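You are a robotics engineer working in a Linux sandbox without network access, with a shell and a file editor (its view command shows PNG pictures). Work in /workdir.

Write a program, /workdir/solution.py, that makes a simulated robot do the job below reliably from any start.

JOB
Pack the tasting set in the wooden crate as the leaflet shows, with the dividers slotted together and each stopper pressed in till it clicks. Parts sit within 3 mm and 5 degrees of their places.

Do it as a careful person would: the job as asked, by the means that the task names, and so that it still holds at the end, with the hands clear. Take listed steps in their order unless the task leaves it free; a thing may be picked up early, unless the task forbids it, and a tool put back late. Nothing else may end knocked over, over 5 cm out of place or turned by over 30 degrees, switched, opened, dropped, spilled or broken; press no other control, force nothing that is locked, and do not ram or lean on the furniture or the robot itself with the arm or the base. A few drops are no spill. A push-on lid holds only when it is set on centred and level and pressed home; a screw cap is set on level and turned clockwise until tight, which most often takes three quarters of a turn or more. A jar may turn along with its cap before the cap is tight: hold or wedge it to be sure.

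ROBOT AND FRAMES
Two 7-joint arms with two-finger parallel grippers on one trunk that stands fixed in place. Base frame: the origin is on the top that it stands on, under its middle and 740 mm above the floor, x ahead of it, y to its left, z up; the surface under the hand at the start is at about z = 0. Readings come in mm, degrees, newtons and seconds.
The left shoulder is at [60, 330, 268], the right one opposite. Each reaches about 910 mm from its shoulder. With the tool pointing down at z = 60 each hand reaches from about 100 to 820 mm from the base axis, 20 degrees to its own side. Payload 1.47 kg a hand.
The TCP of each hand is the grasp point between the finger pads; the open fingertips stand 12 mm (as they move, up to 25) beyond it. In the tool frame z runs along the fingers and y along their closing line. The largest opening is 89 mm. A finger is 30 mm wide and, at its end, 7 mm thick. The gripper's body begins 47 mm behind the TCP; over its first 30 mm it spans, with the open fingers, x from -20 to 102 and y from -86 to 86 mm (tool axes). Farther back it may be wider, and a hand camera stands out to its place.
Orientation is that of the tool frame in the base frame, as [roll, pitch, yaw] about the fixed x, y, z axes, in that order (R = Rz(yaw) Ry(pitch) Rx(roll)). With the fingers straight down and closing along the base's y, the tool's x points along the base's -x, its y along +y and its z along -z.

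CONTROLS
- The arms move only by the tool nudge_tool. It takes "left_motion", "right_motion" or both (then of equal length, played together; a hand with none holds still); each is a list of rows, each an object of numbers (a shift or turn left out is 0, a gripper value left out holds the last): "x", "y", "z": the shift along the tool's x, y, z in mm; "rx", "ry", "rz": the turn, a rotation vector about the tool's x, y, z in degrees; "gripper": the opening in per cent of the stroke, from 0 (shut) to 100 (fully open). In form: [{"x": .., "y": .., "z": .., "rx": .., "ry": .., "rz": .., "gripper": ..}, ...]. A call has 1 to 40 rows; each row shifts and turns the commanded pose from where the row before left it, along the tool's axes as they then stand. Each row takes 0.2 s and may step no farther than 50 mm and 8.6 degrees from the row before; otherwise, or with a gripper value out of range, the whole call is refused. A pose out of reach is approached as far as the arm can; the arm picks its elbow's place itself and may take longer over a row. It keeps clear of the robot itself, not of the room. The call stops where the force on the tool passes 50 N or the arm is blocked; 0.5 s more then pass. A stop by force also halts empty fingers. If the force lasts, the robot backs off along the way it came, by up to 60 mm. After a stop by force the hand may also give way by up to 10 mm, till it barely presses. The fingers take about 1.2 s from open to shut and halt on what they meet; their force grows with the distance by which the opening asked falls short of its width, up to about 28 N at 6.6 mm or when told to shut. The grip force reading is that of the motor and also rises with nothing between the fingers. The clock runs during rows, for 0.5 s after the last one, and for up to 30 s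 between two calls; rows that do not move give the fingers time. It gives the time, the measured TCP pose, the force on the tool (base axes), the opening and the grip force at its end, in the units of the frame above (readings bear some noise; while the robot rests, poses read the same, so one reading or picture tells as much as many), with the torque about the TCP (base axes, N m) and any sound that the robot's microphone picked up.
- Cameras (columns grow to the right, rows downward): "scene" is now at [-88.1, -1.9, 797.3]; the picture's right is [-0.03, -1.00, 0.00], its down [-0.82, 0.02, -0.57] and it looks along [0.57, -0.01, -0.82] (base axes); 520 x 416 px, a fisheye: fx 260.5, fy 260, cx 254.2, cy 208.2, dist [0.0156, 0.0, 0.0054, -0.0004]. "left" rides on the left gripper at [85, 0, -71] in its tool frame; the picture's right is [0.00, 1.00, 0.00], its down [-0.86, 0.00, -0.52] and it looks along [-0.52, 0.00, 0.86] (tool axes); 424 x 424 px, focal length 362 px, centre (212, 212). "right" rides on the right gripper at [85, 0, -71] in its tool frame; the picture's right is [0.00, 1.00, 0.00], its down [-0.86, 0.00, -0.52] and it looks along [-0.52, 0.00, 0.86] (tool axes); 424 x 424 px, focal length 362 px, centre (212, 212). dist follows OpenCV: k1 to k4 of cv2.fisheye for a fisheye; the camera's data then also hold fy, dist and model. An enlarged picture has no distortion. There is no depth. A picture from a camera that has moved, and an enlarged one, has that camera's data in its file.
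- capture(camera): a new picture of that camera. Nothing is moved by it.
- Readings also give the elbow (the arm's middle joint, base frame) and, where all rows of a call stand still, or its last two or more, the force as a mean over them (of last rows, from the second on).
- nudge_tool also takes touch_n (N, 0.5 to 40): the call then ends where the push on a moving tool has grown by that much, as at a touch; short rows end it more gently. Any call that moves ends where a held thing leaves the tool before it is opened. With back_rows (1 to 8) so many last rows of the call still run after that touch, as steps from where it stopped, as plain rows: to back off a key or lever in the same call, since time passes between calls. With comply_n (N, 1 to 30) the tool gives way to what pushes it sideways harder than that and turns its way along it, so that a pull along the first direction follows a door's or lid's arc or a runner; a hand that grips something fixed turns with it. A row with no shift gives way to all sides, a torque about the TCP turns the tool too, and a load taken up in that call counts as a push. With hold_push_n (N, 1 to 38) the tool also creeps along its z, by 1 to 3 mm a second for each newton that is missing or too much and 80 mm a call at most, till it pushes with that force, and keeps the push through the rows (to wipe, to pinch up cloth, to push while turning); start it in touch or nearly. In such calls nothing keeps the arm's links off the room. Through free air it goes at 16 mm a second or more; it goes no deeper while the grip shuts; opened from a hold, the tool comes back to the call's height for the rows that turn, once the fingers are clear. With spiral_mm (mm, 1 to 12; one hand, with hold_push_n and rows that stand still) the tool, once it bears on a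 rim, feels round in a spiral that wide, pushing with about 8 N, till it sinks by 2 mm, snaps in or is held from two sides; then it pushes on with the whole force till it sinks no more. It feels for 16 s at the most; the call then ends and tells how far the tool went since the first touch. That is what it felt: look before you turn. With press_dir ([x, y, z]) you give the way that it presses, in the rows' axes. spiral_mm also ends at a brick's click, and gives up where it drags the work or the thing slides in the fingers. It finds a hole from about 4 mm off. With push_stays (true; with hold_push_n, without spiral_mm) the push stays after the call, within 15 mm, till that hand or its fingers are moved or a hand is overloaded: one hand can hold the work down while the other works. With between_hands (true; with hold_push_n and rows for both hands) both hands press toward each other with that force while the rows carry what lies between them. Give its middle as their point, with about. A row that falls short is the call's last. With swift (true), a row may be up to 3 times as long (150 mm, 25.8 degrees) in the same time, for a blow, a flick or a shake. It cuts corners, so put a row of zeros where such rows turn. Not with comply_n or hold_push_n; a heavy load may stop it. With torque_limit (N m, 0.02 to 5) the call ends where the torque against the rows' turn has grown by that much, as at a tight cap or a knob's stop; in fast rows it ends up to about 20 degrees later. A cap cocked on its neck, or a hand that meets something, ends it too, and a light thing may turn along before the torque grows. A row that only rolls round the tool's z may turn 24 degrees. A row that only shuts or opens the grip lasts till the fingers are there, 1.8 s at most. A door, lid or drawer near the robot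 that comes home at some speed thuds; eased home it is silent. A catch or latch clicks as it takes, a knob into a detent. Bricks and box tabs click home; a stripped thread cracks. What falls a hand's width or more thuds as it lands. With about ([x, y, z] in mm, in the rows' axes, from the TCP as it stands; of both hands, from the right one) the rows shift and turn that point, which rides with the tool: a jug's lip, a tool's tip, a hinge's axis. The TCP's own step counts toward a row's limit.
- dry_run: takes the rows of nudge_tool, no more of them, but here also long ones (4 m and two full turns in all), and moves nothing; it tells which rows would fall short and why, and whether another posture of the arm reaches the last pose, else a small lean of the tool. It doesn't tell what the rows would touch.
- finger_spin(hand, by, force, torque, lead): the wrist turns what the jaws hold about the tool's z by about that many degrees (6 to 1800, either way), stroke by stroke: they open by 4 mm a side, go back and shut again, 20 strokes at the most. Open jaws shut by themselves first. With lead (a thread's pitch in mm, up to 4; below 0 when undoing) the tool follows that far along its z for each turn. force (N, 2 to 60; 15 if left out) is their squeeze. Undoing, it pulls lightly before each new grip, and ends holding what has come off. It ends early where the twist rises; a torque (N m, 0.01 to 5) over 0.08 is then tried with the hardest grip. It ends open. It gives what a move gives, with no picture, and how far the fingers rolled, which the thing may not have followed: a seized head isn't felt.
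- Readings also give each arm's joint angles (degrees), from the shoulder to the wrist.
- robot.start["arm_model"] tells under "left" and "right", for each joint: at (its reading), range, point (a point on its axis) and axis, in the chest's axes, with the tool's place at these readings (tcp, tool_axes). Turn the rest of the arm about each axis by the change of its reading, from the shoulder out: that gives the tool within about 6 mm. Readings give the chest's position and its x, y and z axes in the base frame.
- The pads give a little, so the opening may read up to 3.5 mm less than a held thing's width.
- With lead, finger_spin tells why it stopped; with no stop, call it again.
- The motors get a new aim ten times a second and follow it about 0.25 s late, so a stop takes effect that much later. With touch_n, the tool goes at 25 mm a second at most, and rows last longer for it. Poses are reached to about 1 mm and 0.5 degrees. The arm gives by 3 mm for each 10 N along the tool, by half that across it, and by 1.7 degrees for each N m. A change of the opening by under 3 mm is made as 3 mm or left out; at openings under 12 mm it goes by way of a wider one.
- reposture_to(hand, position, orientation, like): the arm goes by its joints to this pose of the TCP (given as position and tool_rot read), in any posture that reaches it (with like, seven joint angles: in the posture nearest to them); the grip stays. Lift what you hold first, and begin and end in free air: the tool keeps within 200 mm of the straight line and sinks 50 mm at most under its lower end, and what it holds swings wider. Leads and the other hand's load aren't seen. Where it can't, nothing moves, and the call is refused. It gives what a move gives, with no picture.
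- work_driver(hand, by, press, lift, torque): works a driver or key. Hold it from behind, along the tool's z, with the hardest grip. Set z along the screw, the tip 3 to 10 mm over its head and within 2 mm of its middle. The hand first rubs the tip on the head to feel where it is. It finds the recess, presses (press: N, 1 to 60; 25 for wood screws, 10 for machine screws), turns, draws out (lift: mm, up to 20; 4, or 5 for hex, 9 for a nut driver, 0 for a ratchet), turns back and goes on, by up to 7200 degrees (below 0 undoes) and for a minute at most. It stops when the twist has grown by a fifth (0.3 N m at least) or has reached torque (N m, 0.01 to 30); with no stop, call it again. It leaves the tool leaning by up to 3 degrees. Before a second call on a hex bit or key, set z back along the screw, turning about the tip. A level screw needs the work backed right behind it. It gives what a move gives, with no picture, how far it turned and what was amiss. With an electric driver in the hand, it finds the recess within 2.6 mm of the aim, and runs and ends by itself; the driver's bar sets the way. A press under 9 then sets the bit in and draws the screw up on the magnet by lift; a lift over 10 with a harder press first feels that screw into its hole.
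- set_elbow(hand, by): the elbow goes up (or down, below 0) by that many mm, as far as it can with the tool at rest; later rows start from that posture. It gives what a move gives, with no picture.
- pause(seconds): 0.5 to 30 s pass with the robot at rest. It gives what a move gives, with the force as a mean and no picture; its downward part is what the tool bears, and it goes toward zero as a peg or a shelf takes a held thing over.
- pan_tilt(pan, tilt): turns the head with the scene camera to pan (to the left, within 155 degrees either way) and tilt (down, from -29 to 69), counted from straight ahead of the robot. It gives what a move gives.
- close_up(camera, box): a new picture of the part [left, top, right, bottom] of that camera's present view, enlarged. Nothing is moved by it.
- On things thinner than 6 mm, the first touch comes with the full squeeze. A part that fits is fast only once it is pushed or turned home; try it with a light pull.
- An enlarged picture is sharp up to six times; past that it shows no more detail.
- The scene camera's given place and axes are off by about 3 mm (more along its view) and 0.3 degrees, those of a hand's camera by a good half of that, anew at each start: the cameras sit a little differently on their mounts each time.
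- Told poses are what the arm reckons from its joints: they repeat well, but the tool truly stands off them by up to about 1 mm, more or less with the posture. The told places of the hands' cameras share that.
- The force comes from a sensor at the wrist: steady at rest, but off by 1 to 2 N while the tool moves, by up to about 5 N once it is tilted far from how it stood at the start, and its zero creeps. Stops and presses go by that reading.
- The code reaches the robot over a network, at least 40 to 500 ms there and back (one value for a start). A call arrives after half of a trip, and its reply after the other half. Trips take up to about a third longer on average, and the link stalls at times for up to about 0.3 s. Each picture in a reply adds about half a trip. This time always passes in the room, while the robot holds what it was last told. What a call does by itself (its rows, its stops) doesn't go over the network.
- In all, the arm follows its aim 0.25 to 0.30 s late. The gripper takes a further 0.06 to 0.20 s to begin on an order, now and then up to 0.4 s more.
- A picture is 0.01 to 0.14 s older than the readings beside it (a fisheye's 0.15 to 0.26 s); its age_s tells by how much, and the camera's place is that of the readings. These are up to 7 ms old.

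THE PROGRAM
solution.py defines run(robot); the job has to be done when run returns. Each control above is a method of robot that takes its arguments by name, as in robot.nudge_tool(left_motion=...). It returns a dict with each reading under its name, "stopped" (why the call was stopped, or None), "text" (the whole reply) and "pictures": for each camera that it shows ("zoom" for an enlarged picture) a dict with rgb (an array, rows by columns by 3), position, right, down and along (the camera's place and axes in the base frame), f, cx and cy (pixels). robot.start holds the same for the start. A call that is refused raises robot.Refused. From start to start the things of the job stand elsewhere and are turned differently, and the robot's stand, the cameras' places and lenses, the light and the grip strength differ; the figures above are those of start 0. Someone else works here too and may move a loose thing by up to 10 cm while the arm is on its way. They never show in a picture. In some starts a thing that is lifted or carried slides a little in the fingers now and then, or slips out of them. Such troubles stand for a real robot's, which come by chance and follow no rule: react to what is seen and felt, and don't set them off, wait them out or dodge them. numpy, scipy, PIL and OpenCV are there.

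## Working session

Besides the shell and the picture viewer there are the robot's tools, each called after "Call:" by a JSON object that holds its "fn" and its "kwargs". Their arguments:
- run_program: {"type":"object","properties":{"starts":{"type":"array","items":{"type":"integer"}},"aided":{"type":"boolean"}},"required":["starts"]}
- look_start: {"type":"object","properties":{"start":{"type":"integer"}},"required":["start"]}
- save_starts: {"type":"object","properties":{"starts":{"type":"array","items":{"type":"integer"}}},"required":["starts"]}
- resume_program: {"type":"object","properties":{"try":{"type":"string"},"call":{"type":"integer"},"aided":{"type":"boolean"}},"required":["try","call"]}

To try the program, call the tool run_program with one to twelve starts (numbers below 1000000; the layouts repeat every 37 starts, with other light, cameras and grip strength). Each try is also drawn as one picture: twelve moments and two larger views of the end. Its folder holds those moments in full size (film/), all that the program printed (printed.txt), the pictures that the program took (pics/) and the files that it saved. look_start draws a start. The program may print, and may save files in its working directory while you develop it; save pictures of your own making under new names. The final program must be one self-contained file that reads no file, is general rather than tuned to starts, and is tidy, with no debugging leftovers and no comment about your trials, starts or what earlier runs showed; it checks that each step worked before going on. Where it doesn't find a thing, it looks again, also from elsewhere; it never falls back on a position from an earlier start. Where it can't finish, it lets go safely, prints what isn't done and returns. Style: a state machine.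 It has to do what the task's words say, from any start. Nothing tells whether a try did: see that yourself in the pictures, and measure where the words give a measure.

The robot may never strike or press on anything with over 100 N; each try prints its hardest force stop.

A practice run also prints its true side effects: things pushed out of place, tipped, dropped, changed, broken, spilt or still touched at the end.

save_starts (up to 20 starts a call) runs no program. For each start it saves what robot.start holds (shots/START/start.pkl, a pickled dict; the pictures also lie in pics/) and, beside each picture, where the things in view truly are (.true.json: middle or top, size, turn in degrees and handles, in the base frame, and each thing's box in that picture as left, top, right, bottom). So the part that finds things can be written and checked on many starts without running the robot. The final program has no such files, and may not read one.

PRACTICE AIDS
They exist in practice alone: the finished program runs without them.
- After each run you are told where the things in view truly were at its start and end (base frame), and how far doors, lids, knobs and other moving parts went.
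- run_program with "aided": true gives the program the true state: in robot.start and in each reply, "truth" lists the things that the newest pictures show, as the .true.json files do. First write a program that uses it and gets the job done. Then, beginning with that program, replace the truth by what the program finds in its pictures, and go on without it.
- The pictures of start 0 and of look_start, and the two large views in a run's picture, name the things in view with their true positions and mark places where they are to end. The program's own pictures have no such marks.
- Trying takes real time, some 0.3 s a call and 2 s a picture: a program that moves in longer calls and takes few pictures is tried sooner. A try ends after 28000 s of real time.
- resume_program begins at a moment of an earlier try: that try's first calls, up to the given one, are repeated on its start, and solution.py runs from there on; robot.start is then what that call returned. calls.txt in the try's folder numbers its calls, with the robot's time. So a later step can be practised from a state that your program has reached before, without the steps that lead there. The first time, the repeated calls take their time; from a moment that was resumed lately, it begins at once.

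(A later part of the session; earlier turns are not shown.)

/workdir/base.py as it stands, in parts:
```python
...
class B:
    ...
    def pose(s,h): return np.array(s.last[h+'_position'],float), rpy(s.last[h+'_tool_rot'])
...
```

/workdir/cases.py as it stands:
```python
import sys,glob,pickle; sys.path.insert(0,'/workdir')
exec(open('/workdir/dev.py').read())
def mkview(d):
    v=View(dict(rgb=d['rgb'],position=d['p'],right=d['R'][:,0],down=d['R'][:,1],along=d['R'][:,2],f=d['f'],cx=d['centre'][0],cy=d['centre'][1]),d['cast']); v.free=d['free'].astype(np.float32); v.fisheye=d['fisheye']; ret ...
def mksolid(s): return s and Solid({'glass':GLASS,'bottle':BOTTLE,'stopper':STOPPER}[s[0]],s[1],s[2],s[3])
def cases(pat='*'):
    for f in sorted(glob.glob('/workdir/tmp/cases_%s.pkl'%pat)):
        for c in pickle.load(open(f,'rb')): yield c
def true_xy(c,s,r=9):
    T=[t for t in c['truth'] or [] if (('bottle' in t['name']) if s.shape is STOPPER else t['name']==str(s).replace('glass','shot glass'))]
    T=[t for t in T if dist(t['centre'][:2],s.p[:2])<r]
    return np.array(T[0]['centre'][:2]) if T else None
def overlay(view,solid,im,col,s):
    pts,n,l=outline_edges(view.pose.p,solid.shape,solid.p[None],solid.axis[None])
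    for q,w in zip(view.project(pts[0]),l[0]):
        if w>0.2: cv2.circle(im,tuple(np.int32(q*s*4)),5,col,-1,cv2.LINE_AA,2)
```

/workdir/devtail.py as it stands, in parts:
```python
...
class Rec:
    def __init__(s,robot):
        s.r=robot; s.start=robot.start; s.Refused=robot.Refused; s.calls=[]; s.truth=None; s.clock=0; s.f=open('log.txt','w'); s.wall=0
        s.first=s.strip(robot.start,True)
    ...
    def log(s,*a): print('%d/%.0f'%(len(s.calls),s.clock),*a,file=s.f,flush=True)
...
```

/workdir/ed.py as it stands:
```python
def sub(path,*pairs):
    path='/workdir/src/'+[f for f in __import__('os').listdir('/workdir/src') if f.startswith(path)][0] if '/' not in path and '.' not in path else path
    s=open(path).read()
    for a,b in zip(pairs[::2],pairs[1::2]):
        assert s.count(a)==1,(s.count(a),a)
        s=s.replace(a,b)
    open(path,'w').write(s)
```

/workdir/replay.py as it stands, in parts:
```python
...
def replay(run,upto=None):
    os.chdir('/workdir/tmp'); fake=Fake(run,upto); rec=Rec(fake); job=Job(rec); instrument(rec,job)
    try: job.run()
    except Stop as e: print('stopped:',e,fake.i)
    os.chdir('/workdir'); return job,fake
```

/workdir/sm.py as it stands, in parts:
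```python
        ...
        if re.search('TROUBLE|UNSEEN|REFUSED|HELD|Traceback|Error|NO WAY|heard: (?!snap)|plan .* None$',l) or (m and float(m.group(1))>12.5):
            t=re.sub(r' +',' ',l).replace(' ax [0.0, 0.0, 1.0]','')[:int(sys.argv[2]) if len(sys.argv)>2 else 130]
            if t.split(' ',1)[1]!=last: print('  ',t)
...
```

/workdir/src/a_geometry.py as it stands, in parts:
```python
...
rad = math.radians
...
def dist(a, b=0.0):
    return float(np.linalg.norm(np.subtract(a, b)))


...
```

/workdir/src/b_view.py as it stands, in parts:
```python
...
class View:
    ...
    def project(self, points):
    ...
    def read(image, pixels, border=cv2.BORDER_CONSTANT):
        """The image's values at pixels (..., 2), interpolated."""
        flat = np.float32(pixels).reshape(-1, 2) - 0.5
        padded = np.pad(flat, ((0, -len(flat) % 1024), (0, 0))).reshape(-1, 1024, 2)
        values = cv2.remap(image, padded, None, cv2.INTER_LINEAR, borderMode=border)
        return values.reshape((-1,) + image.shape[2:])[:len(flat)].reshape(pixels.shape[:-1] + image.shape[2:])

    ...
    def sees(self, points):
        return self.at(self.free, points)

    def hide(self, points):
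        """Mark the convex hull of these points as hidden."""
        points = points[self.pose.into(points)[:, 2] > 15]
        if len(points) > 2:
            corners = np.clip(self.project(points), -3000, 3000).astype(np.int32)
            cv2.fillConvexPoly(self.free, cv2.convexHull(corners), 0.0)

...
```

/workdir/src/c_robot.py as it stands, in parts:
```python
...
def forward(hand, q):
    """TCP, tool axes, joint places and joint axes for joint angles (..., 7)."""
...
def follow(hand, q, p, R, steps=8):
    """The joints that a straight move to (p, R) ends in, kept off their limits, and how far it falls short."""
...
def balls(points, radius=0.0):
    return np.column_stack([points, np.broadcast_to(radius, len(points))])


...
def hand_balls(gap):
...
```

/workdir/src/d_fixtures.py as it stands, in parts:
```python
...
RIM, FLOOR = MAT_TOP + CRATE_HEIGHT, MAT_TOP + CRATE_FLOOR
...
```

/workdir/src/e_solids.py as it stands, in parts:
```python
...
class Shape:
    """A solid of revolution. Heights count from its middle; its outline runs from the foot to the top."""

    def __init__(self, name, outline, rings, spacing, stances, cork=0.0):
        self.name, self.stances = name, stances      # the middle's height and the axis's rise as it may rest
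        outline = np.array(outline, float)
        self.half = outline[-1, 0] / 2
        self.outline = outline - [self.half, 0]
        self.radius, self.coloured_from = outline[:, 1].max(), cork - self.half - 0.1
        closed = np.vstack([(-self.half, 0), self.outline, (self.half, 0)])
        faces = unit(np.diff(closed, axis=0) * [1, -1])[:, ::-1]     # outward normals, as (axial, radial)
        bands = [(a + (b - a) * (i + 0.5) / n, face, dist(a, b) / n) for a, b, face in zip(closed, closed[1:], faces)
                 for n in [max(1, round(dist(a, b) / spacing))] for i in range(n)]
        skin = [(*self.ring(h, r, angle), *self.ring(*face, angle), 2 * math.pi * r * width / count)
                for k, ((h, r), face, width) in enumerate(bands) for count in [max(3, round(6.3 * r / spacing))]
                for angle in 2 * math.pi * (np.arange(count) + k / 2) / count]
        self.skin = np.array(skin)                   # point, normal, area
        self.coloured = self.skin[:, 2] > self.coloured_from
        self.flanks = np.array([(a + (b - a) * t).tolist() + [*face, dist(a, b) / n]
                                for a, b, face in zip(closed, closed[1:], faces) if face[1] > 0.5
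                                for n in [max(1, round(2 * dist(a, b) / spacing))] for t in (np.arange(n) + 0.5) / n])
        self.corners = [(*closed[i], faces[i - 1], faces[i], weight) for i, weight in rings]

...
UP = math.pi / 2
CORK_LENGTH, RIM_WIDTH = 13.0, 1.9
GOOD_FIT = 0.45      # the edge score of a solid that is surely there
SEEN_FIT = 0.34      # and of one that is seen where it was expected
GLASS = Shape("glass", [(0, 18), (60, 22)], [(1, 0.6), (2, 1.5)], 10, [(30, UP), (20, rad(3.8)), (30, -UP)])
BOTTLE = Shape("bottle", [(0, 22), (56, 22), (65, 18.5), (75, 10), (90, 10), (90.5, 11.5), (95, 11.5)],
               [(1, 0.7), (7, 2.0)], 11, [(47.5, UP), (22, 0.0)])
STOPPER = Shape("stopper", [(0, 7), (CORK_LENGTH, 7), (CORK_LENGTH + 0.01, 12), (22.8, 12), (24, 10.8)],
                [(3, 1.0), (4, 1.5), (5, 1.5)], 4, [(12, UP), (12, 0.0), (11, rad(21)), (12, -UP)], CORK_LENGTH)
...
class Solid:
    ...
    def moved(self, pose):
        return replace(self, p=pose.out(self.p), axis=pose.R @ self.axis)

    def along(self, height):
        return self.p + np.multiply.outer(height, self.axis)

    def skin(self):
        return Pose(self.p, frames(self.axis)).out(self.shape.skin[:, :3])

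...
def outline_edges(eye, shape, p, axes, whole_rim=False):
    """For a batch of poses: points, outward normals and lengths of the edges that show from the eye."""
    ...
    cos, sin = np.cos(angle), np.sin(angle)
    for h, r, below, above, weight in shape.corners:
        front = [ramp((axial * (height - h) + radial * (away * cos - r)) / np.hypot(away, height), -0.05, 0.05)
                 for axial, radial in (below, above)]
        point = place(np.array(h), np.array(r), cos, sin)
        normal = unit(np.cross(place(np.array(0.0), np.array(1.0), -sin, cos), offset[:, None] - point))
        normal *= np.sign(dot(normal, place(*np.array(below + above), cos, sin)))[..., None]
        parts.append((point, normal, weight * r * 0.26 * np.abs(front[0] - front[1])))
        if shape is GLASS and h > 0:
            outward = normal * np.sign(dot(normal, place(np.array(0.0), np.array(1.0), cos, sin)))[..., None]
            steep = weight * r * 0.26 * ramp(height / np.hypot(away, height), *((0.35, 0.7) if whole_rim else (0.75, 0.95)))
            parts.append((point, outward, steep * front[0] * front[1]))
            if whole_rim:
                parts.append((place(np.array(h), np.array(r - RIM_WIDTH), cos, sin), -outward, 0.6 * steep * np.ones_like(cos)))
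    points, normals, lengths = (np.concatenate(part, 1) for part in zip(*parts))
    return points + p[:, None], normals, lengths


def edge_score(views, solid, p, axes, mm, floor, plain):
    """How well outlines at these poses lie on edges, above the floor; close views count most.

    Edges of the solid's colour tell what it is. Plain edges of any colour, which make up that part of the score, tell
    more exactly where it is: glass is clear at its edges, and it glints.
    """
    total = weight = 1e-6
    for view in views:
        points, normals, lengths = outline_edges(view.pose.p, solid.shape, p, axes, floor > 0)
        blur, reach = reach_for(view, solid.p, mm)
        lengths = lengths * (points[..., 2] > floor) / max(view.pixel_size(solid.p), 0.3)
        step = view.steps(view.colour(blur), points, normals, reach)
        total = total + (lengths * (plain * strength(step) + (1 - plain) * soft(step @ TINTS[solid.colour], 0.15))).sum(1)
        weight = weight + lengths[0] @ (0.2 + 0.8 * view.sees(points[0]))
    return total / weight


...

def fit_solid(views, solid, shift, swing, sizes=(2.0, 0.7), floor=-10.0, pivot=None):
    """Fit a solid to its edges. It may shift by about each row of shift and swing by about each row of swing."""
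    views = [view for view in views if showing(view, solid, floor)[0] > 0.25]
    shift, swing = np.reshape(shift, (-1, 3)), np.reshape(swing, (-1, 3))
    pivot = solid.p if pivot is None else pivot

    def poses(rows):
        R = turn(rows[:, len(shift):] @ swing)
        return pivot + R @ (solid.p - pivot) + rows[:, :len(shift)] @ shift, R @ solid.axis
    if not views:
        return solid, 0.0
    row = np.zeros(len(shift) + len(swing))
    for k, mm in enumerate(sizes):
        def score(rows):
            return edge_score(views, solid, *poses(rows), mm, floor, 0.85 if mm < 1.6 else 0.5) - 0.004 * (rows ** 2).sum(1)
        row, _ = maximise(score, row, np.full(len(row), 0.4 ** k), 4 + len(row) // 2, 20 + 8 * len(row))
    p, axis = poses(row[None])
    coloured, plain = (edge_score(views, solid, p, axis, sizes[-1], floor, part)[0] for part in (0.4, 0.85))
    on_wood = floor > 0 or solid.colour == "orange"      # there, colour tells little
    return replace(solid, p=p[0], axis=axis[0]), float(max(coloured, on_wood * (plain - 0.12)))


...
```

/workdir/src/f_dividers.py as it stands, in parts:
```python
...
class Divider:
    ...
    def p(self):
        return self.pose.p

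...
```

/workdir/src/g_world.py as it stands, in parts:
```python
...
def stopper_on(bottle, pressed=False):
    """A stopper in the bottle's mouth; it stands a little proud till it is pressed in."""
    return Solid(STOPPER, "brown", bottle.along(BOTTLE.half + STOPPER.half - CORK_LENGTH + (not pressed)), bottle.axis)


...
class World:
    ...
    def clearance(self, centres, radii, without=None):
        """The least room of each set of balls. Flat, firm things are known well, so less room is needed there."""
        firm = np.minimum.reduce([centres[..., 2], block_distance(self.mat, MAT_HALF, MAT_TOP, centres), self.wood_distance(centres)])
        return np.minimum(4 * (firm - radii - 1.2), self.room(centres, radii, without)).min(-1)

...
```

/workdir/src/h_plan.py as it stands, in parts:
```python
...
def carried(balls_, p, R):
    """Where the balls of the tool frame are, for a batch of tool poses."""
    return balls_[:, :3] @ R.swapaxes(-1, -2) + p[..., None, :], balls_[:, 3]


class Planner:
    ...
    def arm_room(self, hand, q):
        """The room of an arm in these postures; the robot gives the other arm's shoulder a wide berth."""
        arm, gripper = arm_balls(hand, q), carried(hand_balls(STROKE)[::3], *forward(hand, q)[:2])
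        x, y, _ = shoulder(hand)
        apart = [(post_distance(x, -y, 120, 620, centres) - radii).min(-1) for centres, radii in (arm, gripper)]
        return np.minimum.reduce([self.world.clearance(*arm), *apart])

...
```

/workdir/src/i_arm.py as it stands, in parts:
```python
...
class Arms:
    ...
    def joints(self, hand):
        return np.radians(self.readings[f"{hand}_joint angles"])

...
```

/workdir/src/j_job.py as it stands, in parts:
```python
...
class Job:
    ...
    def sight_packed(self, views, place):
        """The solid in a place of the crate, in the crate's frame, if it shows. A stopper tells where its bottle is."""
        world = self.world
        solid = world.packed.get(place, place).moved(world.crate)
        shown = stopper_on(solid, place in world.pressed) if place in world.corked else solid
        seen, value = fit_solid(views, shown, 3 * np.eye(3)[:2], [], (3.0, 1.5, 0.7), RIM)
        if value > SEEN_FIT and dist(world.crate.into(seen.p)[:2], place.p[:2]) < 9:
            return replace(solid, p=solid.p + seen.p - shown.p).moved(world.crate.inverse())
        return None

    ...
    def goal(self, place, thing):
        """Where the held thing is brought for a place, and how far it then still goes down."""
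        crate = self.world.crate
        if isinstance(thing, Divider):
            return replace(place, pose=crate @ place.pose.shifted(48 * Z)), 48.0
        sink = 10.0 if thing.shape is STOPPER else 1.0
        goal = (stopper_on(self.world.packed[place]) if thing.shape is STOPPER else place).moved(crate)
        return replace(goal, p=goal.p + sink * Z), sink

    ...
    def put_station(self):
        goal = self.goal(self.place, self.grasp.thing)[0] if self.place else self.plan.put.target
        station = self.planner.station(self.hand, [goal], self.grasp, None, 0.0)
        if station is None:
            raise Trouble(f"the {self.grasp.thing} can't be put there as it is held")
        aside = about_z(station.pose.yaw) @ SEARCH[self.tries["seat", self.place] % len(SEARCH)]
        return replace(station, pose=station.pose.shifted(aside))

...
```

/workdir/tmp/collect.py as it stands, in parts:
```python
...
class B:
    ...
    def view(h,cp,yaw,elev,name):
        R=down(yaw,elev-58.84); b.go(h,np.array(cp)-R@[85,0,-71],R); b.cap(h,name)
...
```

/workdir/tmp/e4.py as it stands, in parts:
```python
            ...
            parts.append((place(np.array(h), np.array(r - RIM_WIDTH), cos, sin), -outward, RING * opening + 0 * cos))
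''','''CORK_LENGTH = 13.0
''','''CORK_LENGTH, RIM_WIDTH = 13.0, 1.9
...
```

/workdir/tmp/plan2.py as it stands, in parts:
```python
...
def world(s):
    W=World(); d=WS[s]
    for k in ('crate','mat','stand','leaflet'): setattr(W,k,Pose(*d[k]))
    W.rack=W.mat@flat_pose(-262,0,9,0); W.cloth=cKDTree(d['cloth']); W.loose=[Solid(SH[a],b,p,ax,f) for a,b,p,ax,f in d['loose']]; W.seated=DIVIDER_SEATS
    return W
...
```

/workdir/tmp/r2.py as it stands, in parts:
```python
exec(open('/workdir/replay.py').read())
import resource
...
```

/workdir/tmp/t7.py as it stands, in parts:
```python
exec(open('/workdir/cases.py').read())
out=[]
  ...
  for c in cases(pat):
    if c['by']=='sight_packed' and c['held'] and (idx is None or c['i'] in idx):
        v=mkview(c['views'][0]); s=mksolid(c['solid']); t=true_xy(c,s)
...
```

View /workdir/tmp/m.png

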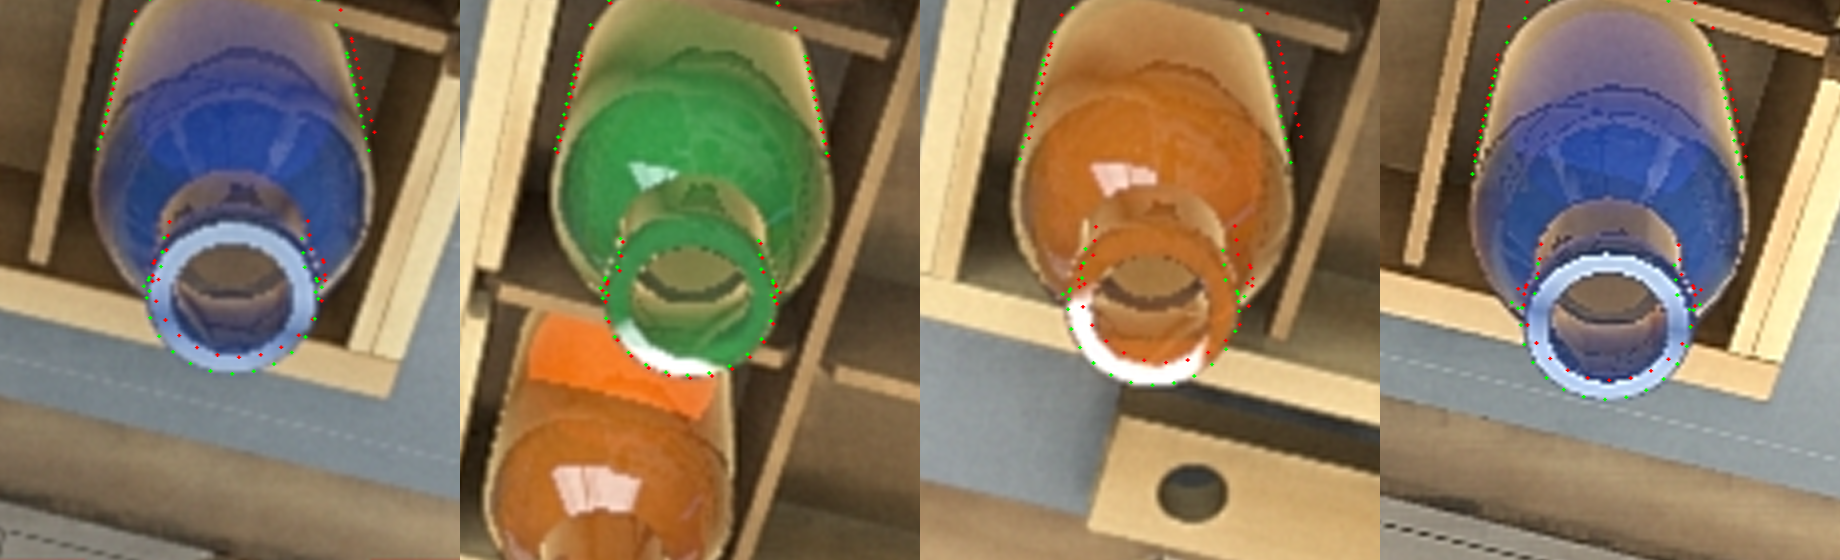

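```bash
cd /workdir && cat > tmp/e8.py <<'E'
from ed import sub
sub('e','def __init__(self, name, outline, rings, spacing, stances, cork=0.0):','def __init__(self, name, outline, rings, spacing, stances, cork=0.0, rim=0.0):',
'''        self.name, self.stances = name, stances      # the middle's height and the axis's rise as it may rest
''','''        self.name, self.stances = name, stances      # the middle's height and the axis's rise as it may rest
        self.rim = rim                               # the width of the rim round its mouth
''',
'CORK_LENGTH, RIM_WIDTH = 13.0, 1.9','CORK_LENGTH = 13.0',
'[(30, UP), (20, rad(3.8)), (30, -UP)])','[(30, UP), (20, rad(3.8)), (30, -UP)], rim=1.9)',
'[(47.5, UP), (22, 0.0)])','[(47.5, UP), (22, 0.0)], rim=3.4)',
'''        if shape is GLASS and h > 0:
''','''        if shape.rim and h > 0:
''','r - RIM_WIDTH','r - shape.rim',
'outline_edges(view.pose.p, solid.shape, p, axes, floor > 0)','outline_edges(view.pose.p, solid.shape, p, axes, floor > 0 or solid.shape is BOTTLE)')
E
cat > tmp/t8.py <<'E'
exec(open('/workdir/cases.py').read())
for a in sys.argv[1:]: exec(a)
R={}
for n,c in enumerate(cases('02*')):
    s=mksolid(c['solid'])
    if s.shape is not BOTTLE or s.tilt>0.1 or c['by'] not in('sight_packed','track') or len(c['views'])>1: continue
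    V=[mkview(v) for v in c['views']]; t=true_xy(c,s)
    if t is None: continue
    key=(c['run'],str(s),c['by'],bool(c['held']))
    if sum(x[3]==key for v in R.values() for x in v)>=3: continue
    if c['by']=='sight_packed':
        if c['held']: V[0].hide(mksolid(c['held']).skin())
        s=replace(s,p=np.append(t+[0.9,-0.8],s.p[2]))
    r,q=fit_solid(V,s,3*np.eye(3)[:2],[],(3.0,1.5,0.7),RIM if c['by']=='sight_packed' else -10.)
    if q>0: R.setdefault((c['by'],bool(c['held']),s.colour),[]).append((dist(r.p[:2],t),q,c['i'],key))
for k in sorted(R):
    a=np.array([x[:2] for x in R[k]]); print('  %-36s n%2d err mean %.2f max %.2f q %.2f %.2f %.2f'%(k,len(a),a[:,0].mean(),a[:,0].max(),*np.percentile(a[:,1],[0,50,100])),[(x[3][0],x[2]) for x in R[k] if x[0]>2][:3])
E
python3 tmp/t8.py; python3 tmp/e8.py; python3 tmp/t8.py
```

```text
  ('sight_packed', False, 'blue')      n16 err mean 1.00 max 3.51 q 0.48 0.76 0.79 [('024_start1', 545), ('026_start9', 470), ('026_start9', 476)]
  ('sight_packed', False, 'green')     n15 err mean 2.99 max 16.41 q 0.35 0.74 0.77 [('023_start0', 1045), ('023_start2', 539), ('023_start2', 589)]
  ('sight_packed', False, 'orange')    n16 err mean 0.93 max 1.74 q 0.49 0.59 0.67 []
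  ('sight_packed', True, 'blue')       n17 err mean 3.59 max 17.42 q 0.41 0.74 0.78 [('023_start1', 561), ('023_start1', 600), ('026_start8', 476)]
  ('sight_packed', True, 'green')      n12 err mean 0.69 max 1.36 q 0.62 0.70 0.77 []
  ('sight_packed', True, 'orange')     n14 err mean 3.46 max 17.02 q 0.38 0.53 0.73 [('024_start5', 626), ('026_start8', 677), ('026_start8', 691)]
  ('track', False, 'blue')             n12 err mean 0.44 max 1.17 q 0.50 0.54 0.59 []
  ('track', False, 'green')            n12 err mean 0.56 max 0.98 q 0.49 0.57 0.61 []
  ('track', False, 'orange')           n10 err mean 0.56 max 0.92 q 0.44 0.53 0.62 []
  ('sight_packed', False, 'blue')      n16 err mean 1.13 max 3.05 q 0.46 0.63 0.70 [('026_start9', 476)]
  ('sight_packed', False, 'green')     n15 err mean 1.67 max 3.67 q 0.25 0.66 0.74 [('023_start0', 1045), ('023_start2', 539), ('023_start2', 589)]
  ('sight_packed', False, 'orange')    n16 err mean 0.96 max 1.95 q 0.45 0.49 0.53 []
  ('sight_packed', True, 'blue')       n17 err mean 1.29 max 3.12 q 0.25 0.58 0.73 [('023_start1', 561), ('023_start1', 600), ('026_start9', 509)]
  ('sight_packed', True, 'green')      n12 err mean 0.83 max 2.04 q 0.54 0.61 0.74 [('024_start6', 575)]
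  ('sight_packed', True, 'orange')     n14 err mean 2.14 max 14.10 q 0.35 0.47 0.60 [('024_start1', 728), ('024_start5', 626), ('024_start6', 628)]
  ('track', False, 'blue')             n12 err mean 0.38 max 0.79 q 0.40 0.50 0.57 []
  ('track', False, 'green')            n12 err mean 0.71 max 1.23 q 0.38 0.56 0.62 []
  ('track', False, 'orange')           n10 err mean 0.62 max 0.91 q 0.36 0.44 0.54 []
```

```bash
cd /workdir && cat > tmp/t7.py <<'E'
exec(open('/workdir/cases.py').read())
def overlay(view,solid,im,col,s):
    pts,n,l=outline_edges(view.pose.p,solid.shape,solid.p[None],solid.axis[None],True)
    for q,w in zip(view.project(pts[0]),l[0]):
        if w>0.2: cv2.circle(im,tuple(np.int32(q*s*4)),7,col,-1,cv2.LINE_AA,2)
out=[]
for pat,idx in eval(sys.argv[1]):
  for c in cases(pat):
    if c['by']=='sight_packed' and c['i'] in idx:
        v=mkview(c['views'][0]); s=mksolid(c['solid']); t=true_xy(c,s); s=replace(s,p=np.append(t+[0.9,-0.8],s.p[2]))
        r,q=fit_solid([v],s,3*np.eye(3)[:2],[],(3.0,1.5,0.7),RIM)
        im=v.rgb.copy(); m=v.free<0.5; im[m]=(0.8*im[m]+[40,0,0]).astype(np.uint8); k=5
        im=cv2.resize(im,None,fx=k,fy=k,interpolation=cv2.INTER_CUBIC)
        overlay(v,r,im,(255,0,0),k); overlay(v,replace(s,p=np.append(t,s.p[2])),im,(0,255,0),k)
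        u=np.int32(v.project(s.along(38)[None])[0]*k); out.append(im[max(0,u[1]-280):max(0,u[1]-280)+500,u[0]-220:u[0]+220]); print(c['i'],s,r.p[:2]-t,q)
cv2.imwrite('/workdir/tmp/m.png',np.hstack(out)[...,::-1])
E
python3 tmp/t7.py "[('026_start9',(476,509)),('024_start6',(575,628))]"
```

```text
476 blue bottle [-3.  -0.3] 0.4645181443505183
509 blue bottle [-2.8 -0.3] 0.4583669289527037
575 green bottle [1.8 1. ] 0.572403636157409
628 orange bottle [0.8 2.5] 0.45037619940737406
```

View /workdir/tmp/m.png

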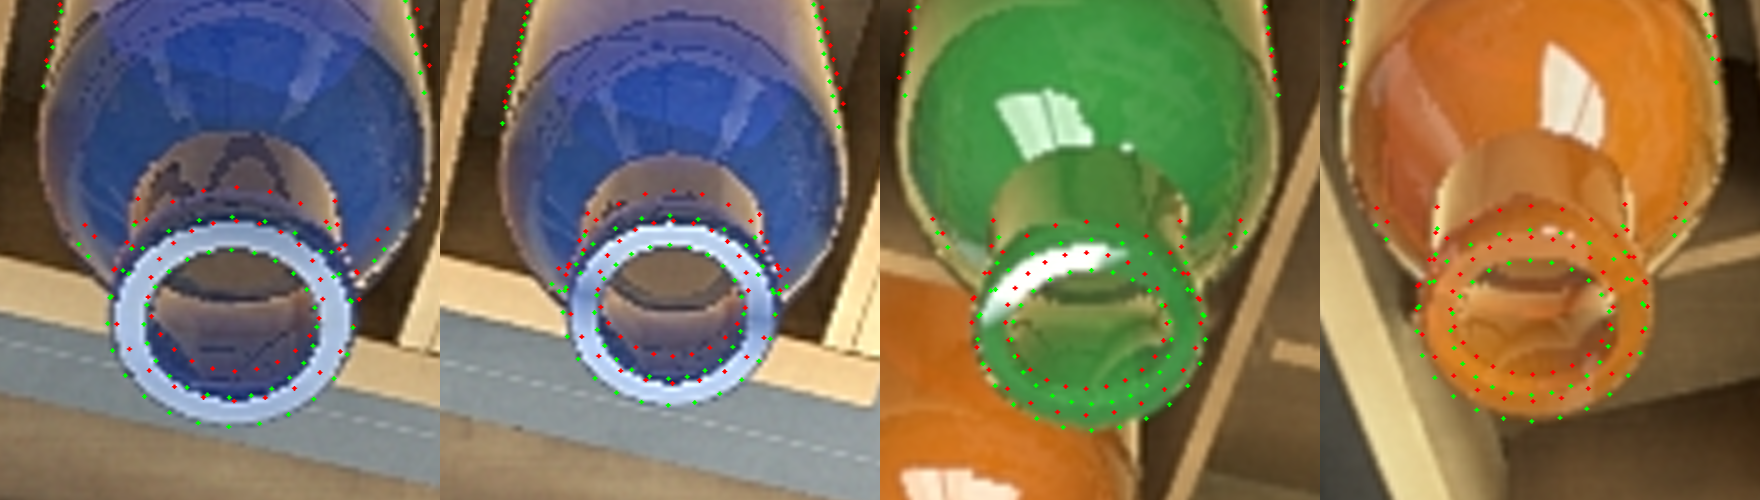

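```bash
cd /workdir && cat > tmp/t9.py <<'E'
exec(open('/workdir/cases.py').read())
C=[]; seen=Counter()
for c in cases('02[4-9]*'):
    s=mksolid(c['solid'])
    if s.shape is not BOTTLE or c['by']!='sight_packed' or len(c['views'])>1: continue
    t=true_xy(c,s); key=(c['run'],str(s),bool(c['held']))
    if t is None or seen[key]>=2: continue
    v=mkview(c['views'][0]); s=replace(s,p=np.append(t,s.p[2]))
    if c['held']: v.hide(mksolid(c['held']).skin())
    if v.sees(s.along(47.5)[None])[0]<.5: continue
    seen[key]+=1; C.append((c,v,s))
g=np.stack(np.meshgrid(np.arange(-6,6.1,.4),np.arange(-6,6.1,.4),[0]),-1).reshape(-1,3)
OUT=[(0, 22), (56, 22), (65, 18.5), (75, 10), (90, 10), (90.5, 11.5), (95, 11.5)]
V={'old':Shape('bottle',OUT,[(1,.7),(7,2.)],11,BOTTLE.stances),
   'rim':Shape('bottle',OUT,[(1,.7),(7,2.)],11,BOTTLE.stances,rim=3.4),
   'rim+sh':Shape('bottle',OUT,[(1,.7),(2,1.),(3,1.),(7,2.)],11,BOTTLE.stances,rim=3.4),
   'sh':Shape('bottle',OUT,[(1,.7),(2,1.),(3,1.),(7,2.)],11,BOTTLE.stances),
   'rim3+sh':Shape('bottle',OUT,[(1,.7),(2,1.),(3,1.),(7,3.5)],11,BOTTLE.stances,rim=3.4)}
R={}
for c,v,s in C:
    for name,shape in V.items():
        x=replace(s,shape=shape)
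        for plain in (.85,1.):
            sc=edge_score([v],x,x.p+g,np.tile(Z,(len(g),1)),.7,RIM,plain)-0.004*(g**2).sum(1)/9; i=sc.argmax()
            far=np.linalg.norm(g-g[i],axis=1)>2.2
            R.setdefault((name,plain),[]).append((dist(g[i]),sc[i],sc[i]-sc[far].max(),c['run'],c['i']))
for k,r in R.items():
    a=np.array([x[:3] for x in r]); print(k,len(a),'err %.2f %.2f q %.2f %.2f margin %.3f %.3f'%(a[:,0].mean(),a[:,0].max(),a[:,1].min(),np.median(a[:,1]),a[:,2].min(),np.median(a[:,2])),[(x[3][2:],x[4],round(x[0],1)) for x in r if x[0]>1.8][:5])
E
time python3 tmp/t9.py
```

```text
('old', 0.85) 56 err 1.24 4.02 q 0.59 0.76 margin 0.000 0.154 [('4_start1', 545, 2.0), ('6_start8', 677, 3.6), ('6_start8', 691, 4.0), ('6_start9', 470, 3.7), ('6_start9', 476, 3.2)]
('old', 1.0) 56 err 0.91 3.30 q 0.64 0.78 margin 0.003 0.142 [('4_start1', 545, 2.0), ('4_start1', 728, 2.0), ('6_start9', 476, 3.3), ('6_start9', 509, 3.2)]
('rim', 0.85) 56 err 0.94 2.53 q 0.54 0.65 margin 0.016 0.128 [('4_start1', 728, 2.0), ('4_start6', 628, 2.5)]
('rim', 1.0) 56 err 0.94 2.53 q 0.60 0.70 margin 0.005 0.113 [('4_start1', 728, 2.0), ('4_start3', 615, 2.0), ('4_start6', 628, 2.5)]
('rim+sh', 0.85) 56 err 1.09 2.83 q 0.43 0.53 margin 0.001 0.047 [('4_start0', 594, 2.0), ('4_start1', 545, 2.2), ('4_start1', 728, 2.0), ('4_start3', 561, 2.5), ('4_start6', 575, 2.3)]
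('rim+sh', 1.0) 56 err 0.90 2.43 q 0.48 0.59 margin 0.000 0.048 [('4_start0', 594, 2.4), ('4_start1', 545, 2.2), ('4_start1', 728, 2.0)]
('sh', 0.85) 56 err 1.27 4.40 q 0.58 0.67 margin 0.001 0.090 [('4_start0', 594, 2.0), ('4_start1', 545, 2.0), ('4_start1', 728, 2.0), ('4_start5', 761, 2.0), ('6_start8', 677, 4.0)]
('sh', 1.0) 56 err 0.95 2.68 q 0.62 0.72 margin 0.003 0.087 [('4_start1', 728, 2.3), ('4_start3', 561, 2.7), ('4_start5', 761, 2.0)]
('rim3+sh', 0.85) 56 err 0.99 2.53 q 0.46 0.55 margin 0.003 0.064 [('4_start0', 594, 2.0), ('4_start1', 545, 2.2), ('4_start1', 728, 2.0), ('4_start6', 575, 2.3), ('4_start6', 628, 2.5)]
('rim3+sh', 1.0) 56 err 0.92 2.53 q 0.51 0.61 margin 0.007 0.068 [('4_start0', 594, 2.4), ('4_start1', 728, 2.0), ('4_start6', 628, 2.5)]
real	0m23.258s
user	0m22.628s
sys	0m1.489s
```

```bash
cd /workdir && cat > tmp/e9.py <<'E'
from ed import sub
sub('e','''def fit_solid(views, solid, shift, swing, sizes=(2.0, 0.7), floor=-10.0, pivot=None):''','''def fit_solid(views, solid, shift, swing, sizes=(2.0, 0.7), floor=-10.0, pivot=None, samples=20):''',
'''4 + len(row) // 2, 20 + 8 * len(row))''','''4 + len(row) // 2, (20 if k else samples) + 8 * len(row))''',
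'outline_edges(view.pose.p, solid.shape, p, axes, floor > 0 or solid.shape is BOTTLE)','outline_edges(view.pose.p, solid.shape, p, axes, floor > 0)')
sub('j','fit_solid(views, shown, 3 * np.eye(3)[:2], [], (3.0, 1.5, 0.7), RIM)','fit_solid(views, shown, 3 * np.eye(3)[:2], [], (0.8, 0.7), RIM, samples=250)',
'''        goal = (stopper_on(self.world.packed[place]) if thing.shape is STOPPER else place).moved(crate)
''','''        bottle = place if self.tries["seat", place] % 3 == 1 else self.world.packed.get(place)
        goal = (stopper_on(bottle) if thing.shape is STOPPER else place).moved(crate)
''')
E
python3 tmp/e9.py; sed -i 's/(3.0,1.5,0.7),RIM)/(0.8,0.7),RIM,samples=250)/; s/cases(.024\*.)/cases("02[46]*")/' tmp/t4.py; python3 tmp/t4.py 2>/dev/null; grep -v "STATE\|shift" runs/026_start12/log.txt | sed 's/ ax \[0.0, 0.0, 1.0\]//g; s/  */ /g' | awk -F/ '$1>370' | head -40| cut -c1-260
```

```text
  EMPTY bottle           n 1 err mean nan max nan q 0.27 0.27 0.27  plain 0.39 0.39 0.39
  EMPTY glass            n116 err mean nan max nan q 0.11 0.17 0.46  plain 0.20 0.29 0.58
  blue bottle            n26 err mean 0.76 max 1.92 q 0.46 0.60 0.73  plain 0.58 0.66 0.76
  blue glass             n15 err mean 0.67 max 1.39 q 0.58 0.60 0.66  plain 0.69 0.71 0.73
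  blue glass multi       n24 err mean 0.64 max 1.58 q 0.47 0.53 0.54  plain 0.59 0.65 0.66
  green bottle           n16 err mean 0.94 max 1.55 q 0.52 0.65 0.74  plain 0.64 0.71 0.77
  green glass            n19 err mean 0.80 max 1.54 q 0.51 0.59 0.66  plain 0.63 0.69 0.73
  green glass multi      n26 err mean 0.64 max 1.38 q 0.45 0.51 0.55  plain 0.57 0.63 0.67
  orange bottle          n121 err mean 0.77 max 2.62 q 0.20 0.46 0.60  plain 0.32 0.58 0.72
  orange glass           n12 err mean 0.59 max 1.05 q 0.44 0.48 0.52  plain 0.56 0.60 0.64
  orange glass multi     n12 err mean 0.99 max 1.17 q 0.39 0.43 0.46  plain 0.51 0.55 0.58
  stopper                n46 err mean 0.91 max 1.73 q 0.40 0.55 0.69  plain 0.51 0.65 0.72
  stopper multi          n27 err mean 0.74 max 1.33 q 0.47 0.53 0.61  plain 0.55 0.61 0.65
383/729 lower 0.1 xy [0.4 0.4] F [0.8, -0.2, 0.8]
388/734 offset green bottle [-0.2 0.8] q0.74 err [ 0.5 -0.1 -0.5] tilt 0
388/734 plan orange bottle [ 148.4 -265.7 21.7] ax [-1.0, 0.03, 0.0] right b-120 w44 c6/11/7 lean 30/30 way [0. 0. 1.] to orange bottle [ 515. -310. 23.] ax [-0.71, 0.71, 0.0]
394/748 fit track orange bottle [ 146.7 -266.6 21.7] ax [-1.0, 0.03, 0.0] moved [-1.7 -0.9 0. ] 0deg q0.46 err [-3.3 0.4 -0.3] tilt 90
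399/758 gap 44.0
403/763 HELD orange bottle [ 147. -266.4 83.1] ax [-0.9, 0.03, -0.43] changed 9.3 err [-5. -0.4 -1.9] tilt 116 gap 43.6
403/763 TROUBLE carry the orange bottle can't be put there as it is held
408/775 lower 30.4 xy [ 0.2 -0.4] F [0.3, -0.6, -0.4]
412/781 TROUBLE set_down the orange bottle lands on something
417/792 lower 31.1 xy [-0.1 -0.3] F [0.7, -0.5, -0.5]
419/795 TROUBLE set_down the orange bottle lands on something
426/809 lower 31.6 xy [-0.4 -0.2] F [0.8, -0.5, -0.5]
428/812 TROUBLE set_down the orange bottle lands on something
433/824 lower 31.6 xy [-0.3 -0.1] F [0.9, -0.4, -0.4]
435/827 TROUBLE set_down the orange bottle lands on something
441/839 lower 31.1 xy [0.5 0.8] F [0.8, -0.6, -0.4]
445/845 TROUBLE set_down the orange bottle lands on something
451/858 lower 31.3 xy [ 1.1 -0.3] F [0.5, -0.4, -0.5]
454/862 TROUBLE set_down the orange bottle lands on something
459/873 lower 29.8 xy [ 0.9 -0.4] F [0.5, -0.3, -0.1]
461/876 TROUBLE set_down the orange bottle lands on something
469/891 lower 30.1 xy [0.1 0.1] F [1.0, -0.6, -0.6]
472/896 TROUBLE set_down the orange bottle lands on something
477/907 lower 30.6 xy [0.7 0.4] F [1.3, -0.6, -0.6]
485/924 REPOSTURE right
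```

```bash
cd /workdir && for s in 10 13; do grep -v "STATE\|shift" runs/026_start$s/log.txt | sed 's/ ax \[0.0, 0.0, 1.0\]//g; s/  */ /g' | awk -F/ '$1>185' | head -24| cut -c1-240; echo; done
```

```text
191/339 div short divider [234.6 339. 9. ] yaw -89.9 q [0.53, 0.52] err [-0.4 -1. -0.5] tilt 0
193/345 gap 2.9
209/367 lower 41.3 xy [-0.2 -0.3] F [-2.7, -0.4, 1.0]
213/376 sink -0.0
223/388 gap 0.0
228/397 lower 0.2 xy [ 0.7 -0.7] F [-0.7, -0.4, 1.9]
230/400 plan short divider [274.4 339.5 9. ] yaw -89.7 right b0 w3 c0/12/5 lean 0/0 way [0. 0. 1.] to short divider [315.6 80.6 63. ] yaw 0.1
235/409 REPOSTURE left
242/428 REPOSTURE left
249/441 div short divider [275. 339.6 9. ] yaw -90.0 q [0.48, 0.33] err [-0. -0.4 -0.5] tilt 0
253/449 gap 2.9
254/451 TROUBLE take stopped in row 5 (right hand): the held thing left the tool; the commanded pose is now the measured one
257/454 NO ROUTE [275.4 340. 126.7] [ 150. -760. 350.]
257/454 NO ROUTE [275.4 340. 126.7] [ 150. -760. 350.]
258/454 DRY right hand would fall short: row 1 (row 1: the arm is stretched; short by 99.0 mm and 0.0 degrees; no clear posture reaches the last pose from here; it does with the tool turned by [30.0, 0.0, 0.0] degrees about the base axes)
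258/454 NO ROUTE [275.4 340. 126.7] [ 150. -760. 350.]
258/454 NO ROUTE [275.4 340. 126.7] [ 150. -760. 350.]
258/454 NO WAY [ 150. -760. 350.]
258/454 TROUBLE survey no way leads there
259/457 NO ROUTE [275.5 340. 126.7] [ 150. -760. 350.]
259/457 NO ROUTE [275.5 340. 126.7] [ 150. -760. 350.]
260/457 DRY right hand would fall short: row 1 (row 1: the arm is stretched; short by 99.0 mm and 0.0 degrees; no clear posture reaches the last pose from here; it does with the tool turned by [30.0, 0.0, 0.0] degrees about the base axes)
260/457 NO ROUTE [275.5 340. 126.7] [ 150. -760. 350.]
260/457 NO ROUTE [275.5 340. 126.7] [ 150. -760. 350.]

188/327 lower -0.2 xy [ 0.9 -0.6] F [-0.1, -0.1, 1.0]
190/329 plan short divider [234.7 339.4 9. ] yaw -90.1 left b0 w3 c0/9/5 lean 0/0 way [0. 0. 1.] to short divider [315.1 136.1 63. ] yaw -0.1
195/340 REPOSTURE left
203/346 div short divider [234.6 339.4 9. ] yaw -90.0 q [0.46, 0.45] err [-0.4 -0.6 -0.5] tilt 0
206/353 gap 2.9
219/375 lower 0.3 xy [-0.2 -0.7] F [0.0, -0.2, 0.2]
226/384 gap 0.0
229/390 lower 0.4 xy [0.5 0.3] F [-0.1, 0.6, 1.0]
231/393 plan short divider [274.7 338.4 9. ] yaw -90.0 right b0 w3 c0/12/5 lean 0/0 way [0. 0. 1.] to short divider [315.7 79.4 63. ] yaw 0.0
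237/403 REPOSTURE left
243/420 REPOSTURE left
252/435 div short divider [275. 338.1 9. ] yaw -90.2 q [0.39, 0.55] err [-0. -1.9 -0.5] tilt 0
254/441 gap 2.9
258/444 NO ROUTE [274.6 338.3 127.2] [315.9 79.4 181.8]
258/444 NO ROUTE [274.6 338.3 127.2] [315.9 79.4 181.8]
259/444 DRY right hand would fall short: row 1 (row 1: the arm is stretched; short by 92.0 mm and 0.0 degrees; no clear posture reaches the last pose from here; it does with the tool turned by [30.0, 0.0, 0.0] degrees about the base axes)
259/444 NO ROUTE [274.6 338.3 127.2] [315.9 79.4 181.8]
259/444 NO ROUTE [274.6 338.3 127.2] [315.9 79.4 181.8]
259/444 NO WAY [315.9 79.4 181.8]
259/444 NO ROUTE [274.6 338.3 127.2] [315.4 79.4 181.8]
259/444 NO ROUTE [274.6 338.3 127.2] [315.4 79.4 181.8]
260/444 DRY right hand would fall short: row 1 (row 1: the arm is stretched; short by 92.0 mm and 0.0 degrees; no clear posture reaches the last pose from here; it does with the tool turned by [30.0, 0.0, 0.0] degrees about the base axes)
260/444 NO ROUTE [274.6 338.3 127.2] [315.4 79.4 181.8]
260/444 NO ROUTE [274.6 338.3 127.2] [315.4 79.4 181.8]
```

```bash
cd /workdir && cat > tmp/r4.py <<'E'
exec(open('/workdir/replay.py').read())
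job,fake=replay('026_start13',258)
w=job.world; P=job.planner; arms=job.arms; hand='right'
q0=arms.joints(hand); print(np.degrees(q0).round(), P.arm_room(hand,q0))
st=job.put_station(); goal=st.above; print(np.degrees(st.q).round())
load=np.vstack([hand_balls(3),balls(job.grasp.thing.skin()[::2],1.0)])
q=np.linspace(q0,st.q,12); p,R=forward(hand,q)[:2]; print(p.round().T)
for level in (140,160,180,200):
    pp=p.copy(); pp[:,2]=level
    qq,short=follow(hand,q,pp,R,3); print(level,'short',short.round(),'arm',P.arm_room(hand,qq).round(),'room',w.clearance(*carried(load,pp,R)).round())
E
python3 tmp/r4.py
```

```text
stopped: end 258
[-96. -60. 151.  45.  26.  79. -27.] 5.867915547402703
[ 58.   5.   0. 119.  -0.  56.  58.]
[[274. 245. 218. 198. 192. 205. 236. 275. 309. 329. 330. 316.]
 [338. 345. 340. 318. 281. 234. 191. 159. 139. 127. 110.  79.]
 [127. 199. 288. 381. 463. 519. 540. 521. 465. 380. 281. 182.]]
140 short [ 0.  0.  0.  0.  0.  0.  1. 10.  6.  0.  0.  0.] arm [  6. -64. -86. -94. -78. -37.  15.  15.  15.  15.  15.  15.] room [ 15.  15. -27. -41. -10.  15.  15. -35.   1.  15.  15.  15.]
160 short [0. 0. 0. 0. 0. 0. 0. 2. 1. 0. 0. 0.] arm [  7. -63. -86. -94. -78. -37.  15.  15.  15.  15.  15.  15.] room [ 15.  15. -27. -41. -10.  15.  15.  15.  15.  15.  15.  15.]
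180 short [0. 0. 0. 0. 0. 0. 0. 0. 0. 0. 0. 0.] arm [  9. -63. -86. -94. -78. -37.  15.  15.  15.  15.  15.  15.] room [ 15.  15. -21. -34. -10.  15.  15.  15.  15.  15.  15.  15.]
200 short [3. 0. 0. 0. 0. 0. 0. 0. 0. 0. 0. 0.] arm [ 12. -63. -86. -94. -78. -37.  15.  15.  15.  15.  15.  15.] room [ 15.  15.  -3. -29. -10.  15.  15.  15.  15.  15.  15.  15.]
```

```bash
cd /workdir && cat > tmp/slips.py <<'E'
import pickle,glob,re,numpy as np,os
n=0
for d in sorted(glob.glob('/workdir/runs/0[12]*')):
    if not os.path.exists(d+'/calls.pkl') or not os.path.exists(d+'/log.txt'): continue
    try: first,calls=pickle.load(open(d+'/calls.pkl','rb'))
    except Exception as e: continue
    L=open(d+'/log.txt').read().split('\n'); grips=[int(l.split('/')[0]) for l in L if re.search(r'  gap [1-9]',l)]
    out=[]
    for i,(nm,k,r) in enumerate(calls):
        if isinstance(r,dict) and 'left the tool' in (r.get('stopped') or ''):
            h='left' if 'left_motion' in k else 'right'
            pl=[l for l in L if ' plan ' in l and int(l.split('/')[0])<=i][-1]; what=' '.join(pl.split('plan ')[1].split('[')[0].split())
            g=[x for x in grips if x<=i]
            T=[t for t in (calls[min(i+1,len(calls)-1)][2].get('truth') or []) if t['name']==what.replace('glass','shot glass')]
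            p=np.array(r[h+'_position']); t=min(T,key=lambda t:np.linalg.norm(np.array(t['centre'][:2])-p[:2])) if T else None
            out.append('   call %d grip#%d %s %s rows %d at %s -> %s'%(i,len(g),what,r['stopped'][11:17],len(k[h+'_motion']),p.round().tolist(),t and (t['centre'],t.get('tilt'))))
    print(d[14:],len(grips),'grips',end='; ' if not out else '\n'); 
    if out: print('\n'.join(out))
E
python3 tmp/slips.py
```

```text
015_start0 0 grips; 018_start0 3 grips; 019_start0 5 grips; 020_start0 5 grips; 021_start0 17 grips
   call 361 grip#7 orange bottle row 5  rows 5 at [264.0, 218.0, 185.0] -> ([262.0, 220.0, 63.0], 0)
021_start1 15 grips
   call 480 grip#8 blue bottle row 5  rows 5 at [429.0, 118.0, 185.0] -> ([432.0, 119.0, 63.0], 0)
022_start0 14 grips
   call 581 grip#12 green bottle row 5  rows 5 at [321.0, 219.0, 185.0] -> ([315.0, 219.0, 63.0], 0)
022_start1 4 grips
   call 252 grip#4 short divider row 6  rows 20 at [336.0, 271.0, 165.0] -> ([306.0, 289.0, 30.0], 72)
022_start2 3 grips; 023_start0 17 grips; 023_start1 29 grips; 023_start2 30 grips
   call 1068 grip#28 blue glass row 5  rows 5 at [500.0, -310.0, 139.0] -> ([553.0, -303.0, 20.0], 86)
023_start4 7 grips; 024_start0 23 grips; 024_start1 28 grips
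   call 121 grip#1 long divider row 5  rows 5 at [407.0, 296.0, 127.0] -> ([406.0, 297.0, 32.0], 0)
   call 233 grip#3 long divider row 5  rows 5 at [445.0, 297.0, 127.0] -> ([445.0, 297.0, 32.0], 0)
024_start3 32 grips; 024_start4 19 grips; 024_start5 27 grips; 024_start6 18 grips; 025_start14 26 grips
   call 424 grip#8 orange bottle row 5  rows 5 at [289.0, -326.0, 102.0] -> ([231.0, -319.0, 22.0], 90)
   call 509 grip#10 orange bottle row 5  rows 5 at [219.0, -308.0, 168.0] -> ([237.0, -380.0, 22.0], 90)
   call 893 grip#19 green glass row 5  rows 5 at [255.0, -67.0, 150.0] -> ([260.0, -71.0, 39.0], 0)
025_start16 3 grips; 025_start5 24 grips; 025_start7 1 grips; 025_start9 3 grips; 026_start10 4 grips
   call 253 grip#4 short divider row 5  rows 5 at [275.0, 340.0, 127.0] -> ([275.0, 342.0, 32.0], 0)
026_start11 29 grips
   call 816 grip#17 orange glass row 5  rows 5 at [421.0, -137.0, 149.0] -> ([419.0, -139.0, 39.0], 0)
   call 1085 grip#25 green glass row 5  rows 5 at [441.0, -190.0, 151.0] -> ([436.0, -195.0, 39.0], 0)
026_start12 8 grips; 026_start13 4 grips; 026_start4 22 grips; 026_start7 2 grips
   call 175 grip#2 long divider row 5  rows 5 at [444.0, 397.0, 127.0] -> ([468.0, 398.0, 19.0], 114)
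026_start8 19 grips; 026_start9 22 grips; 
```

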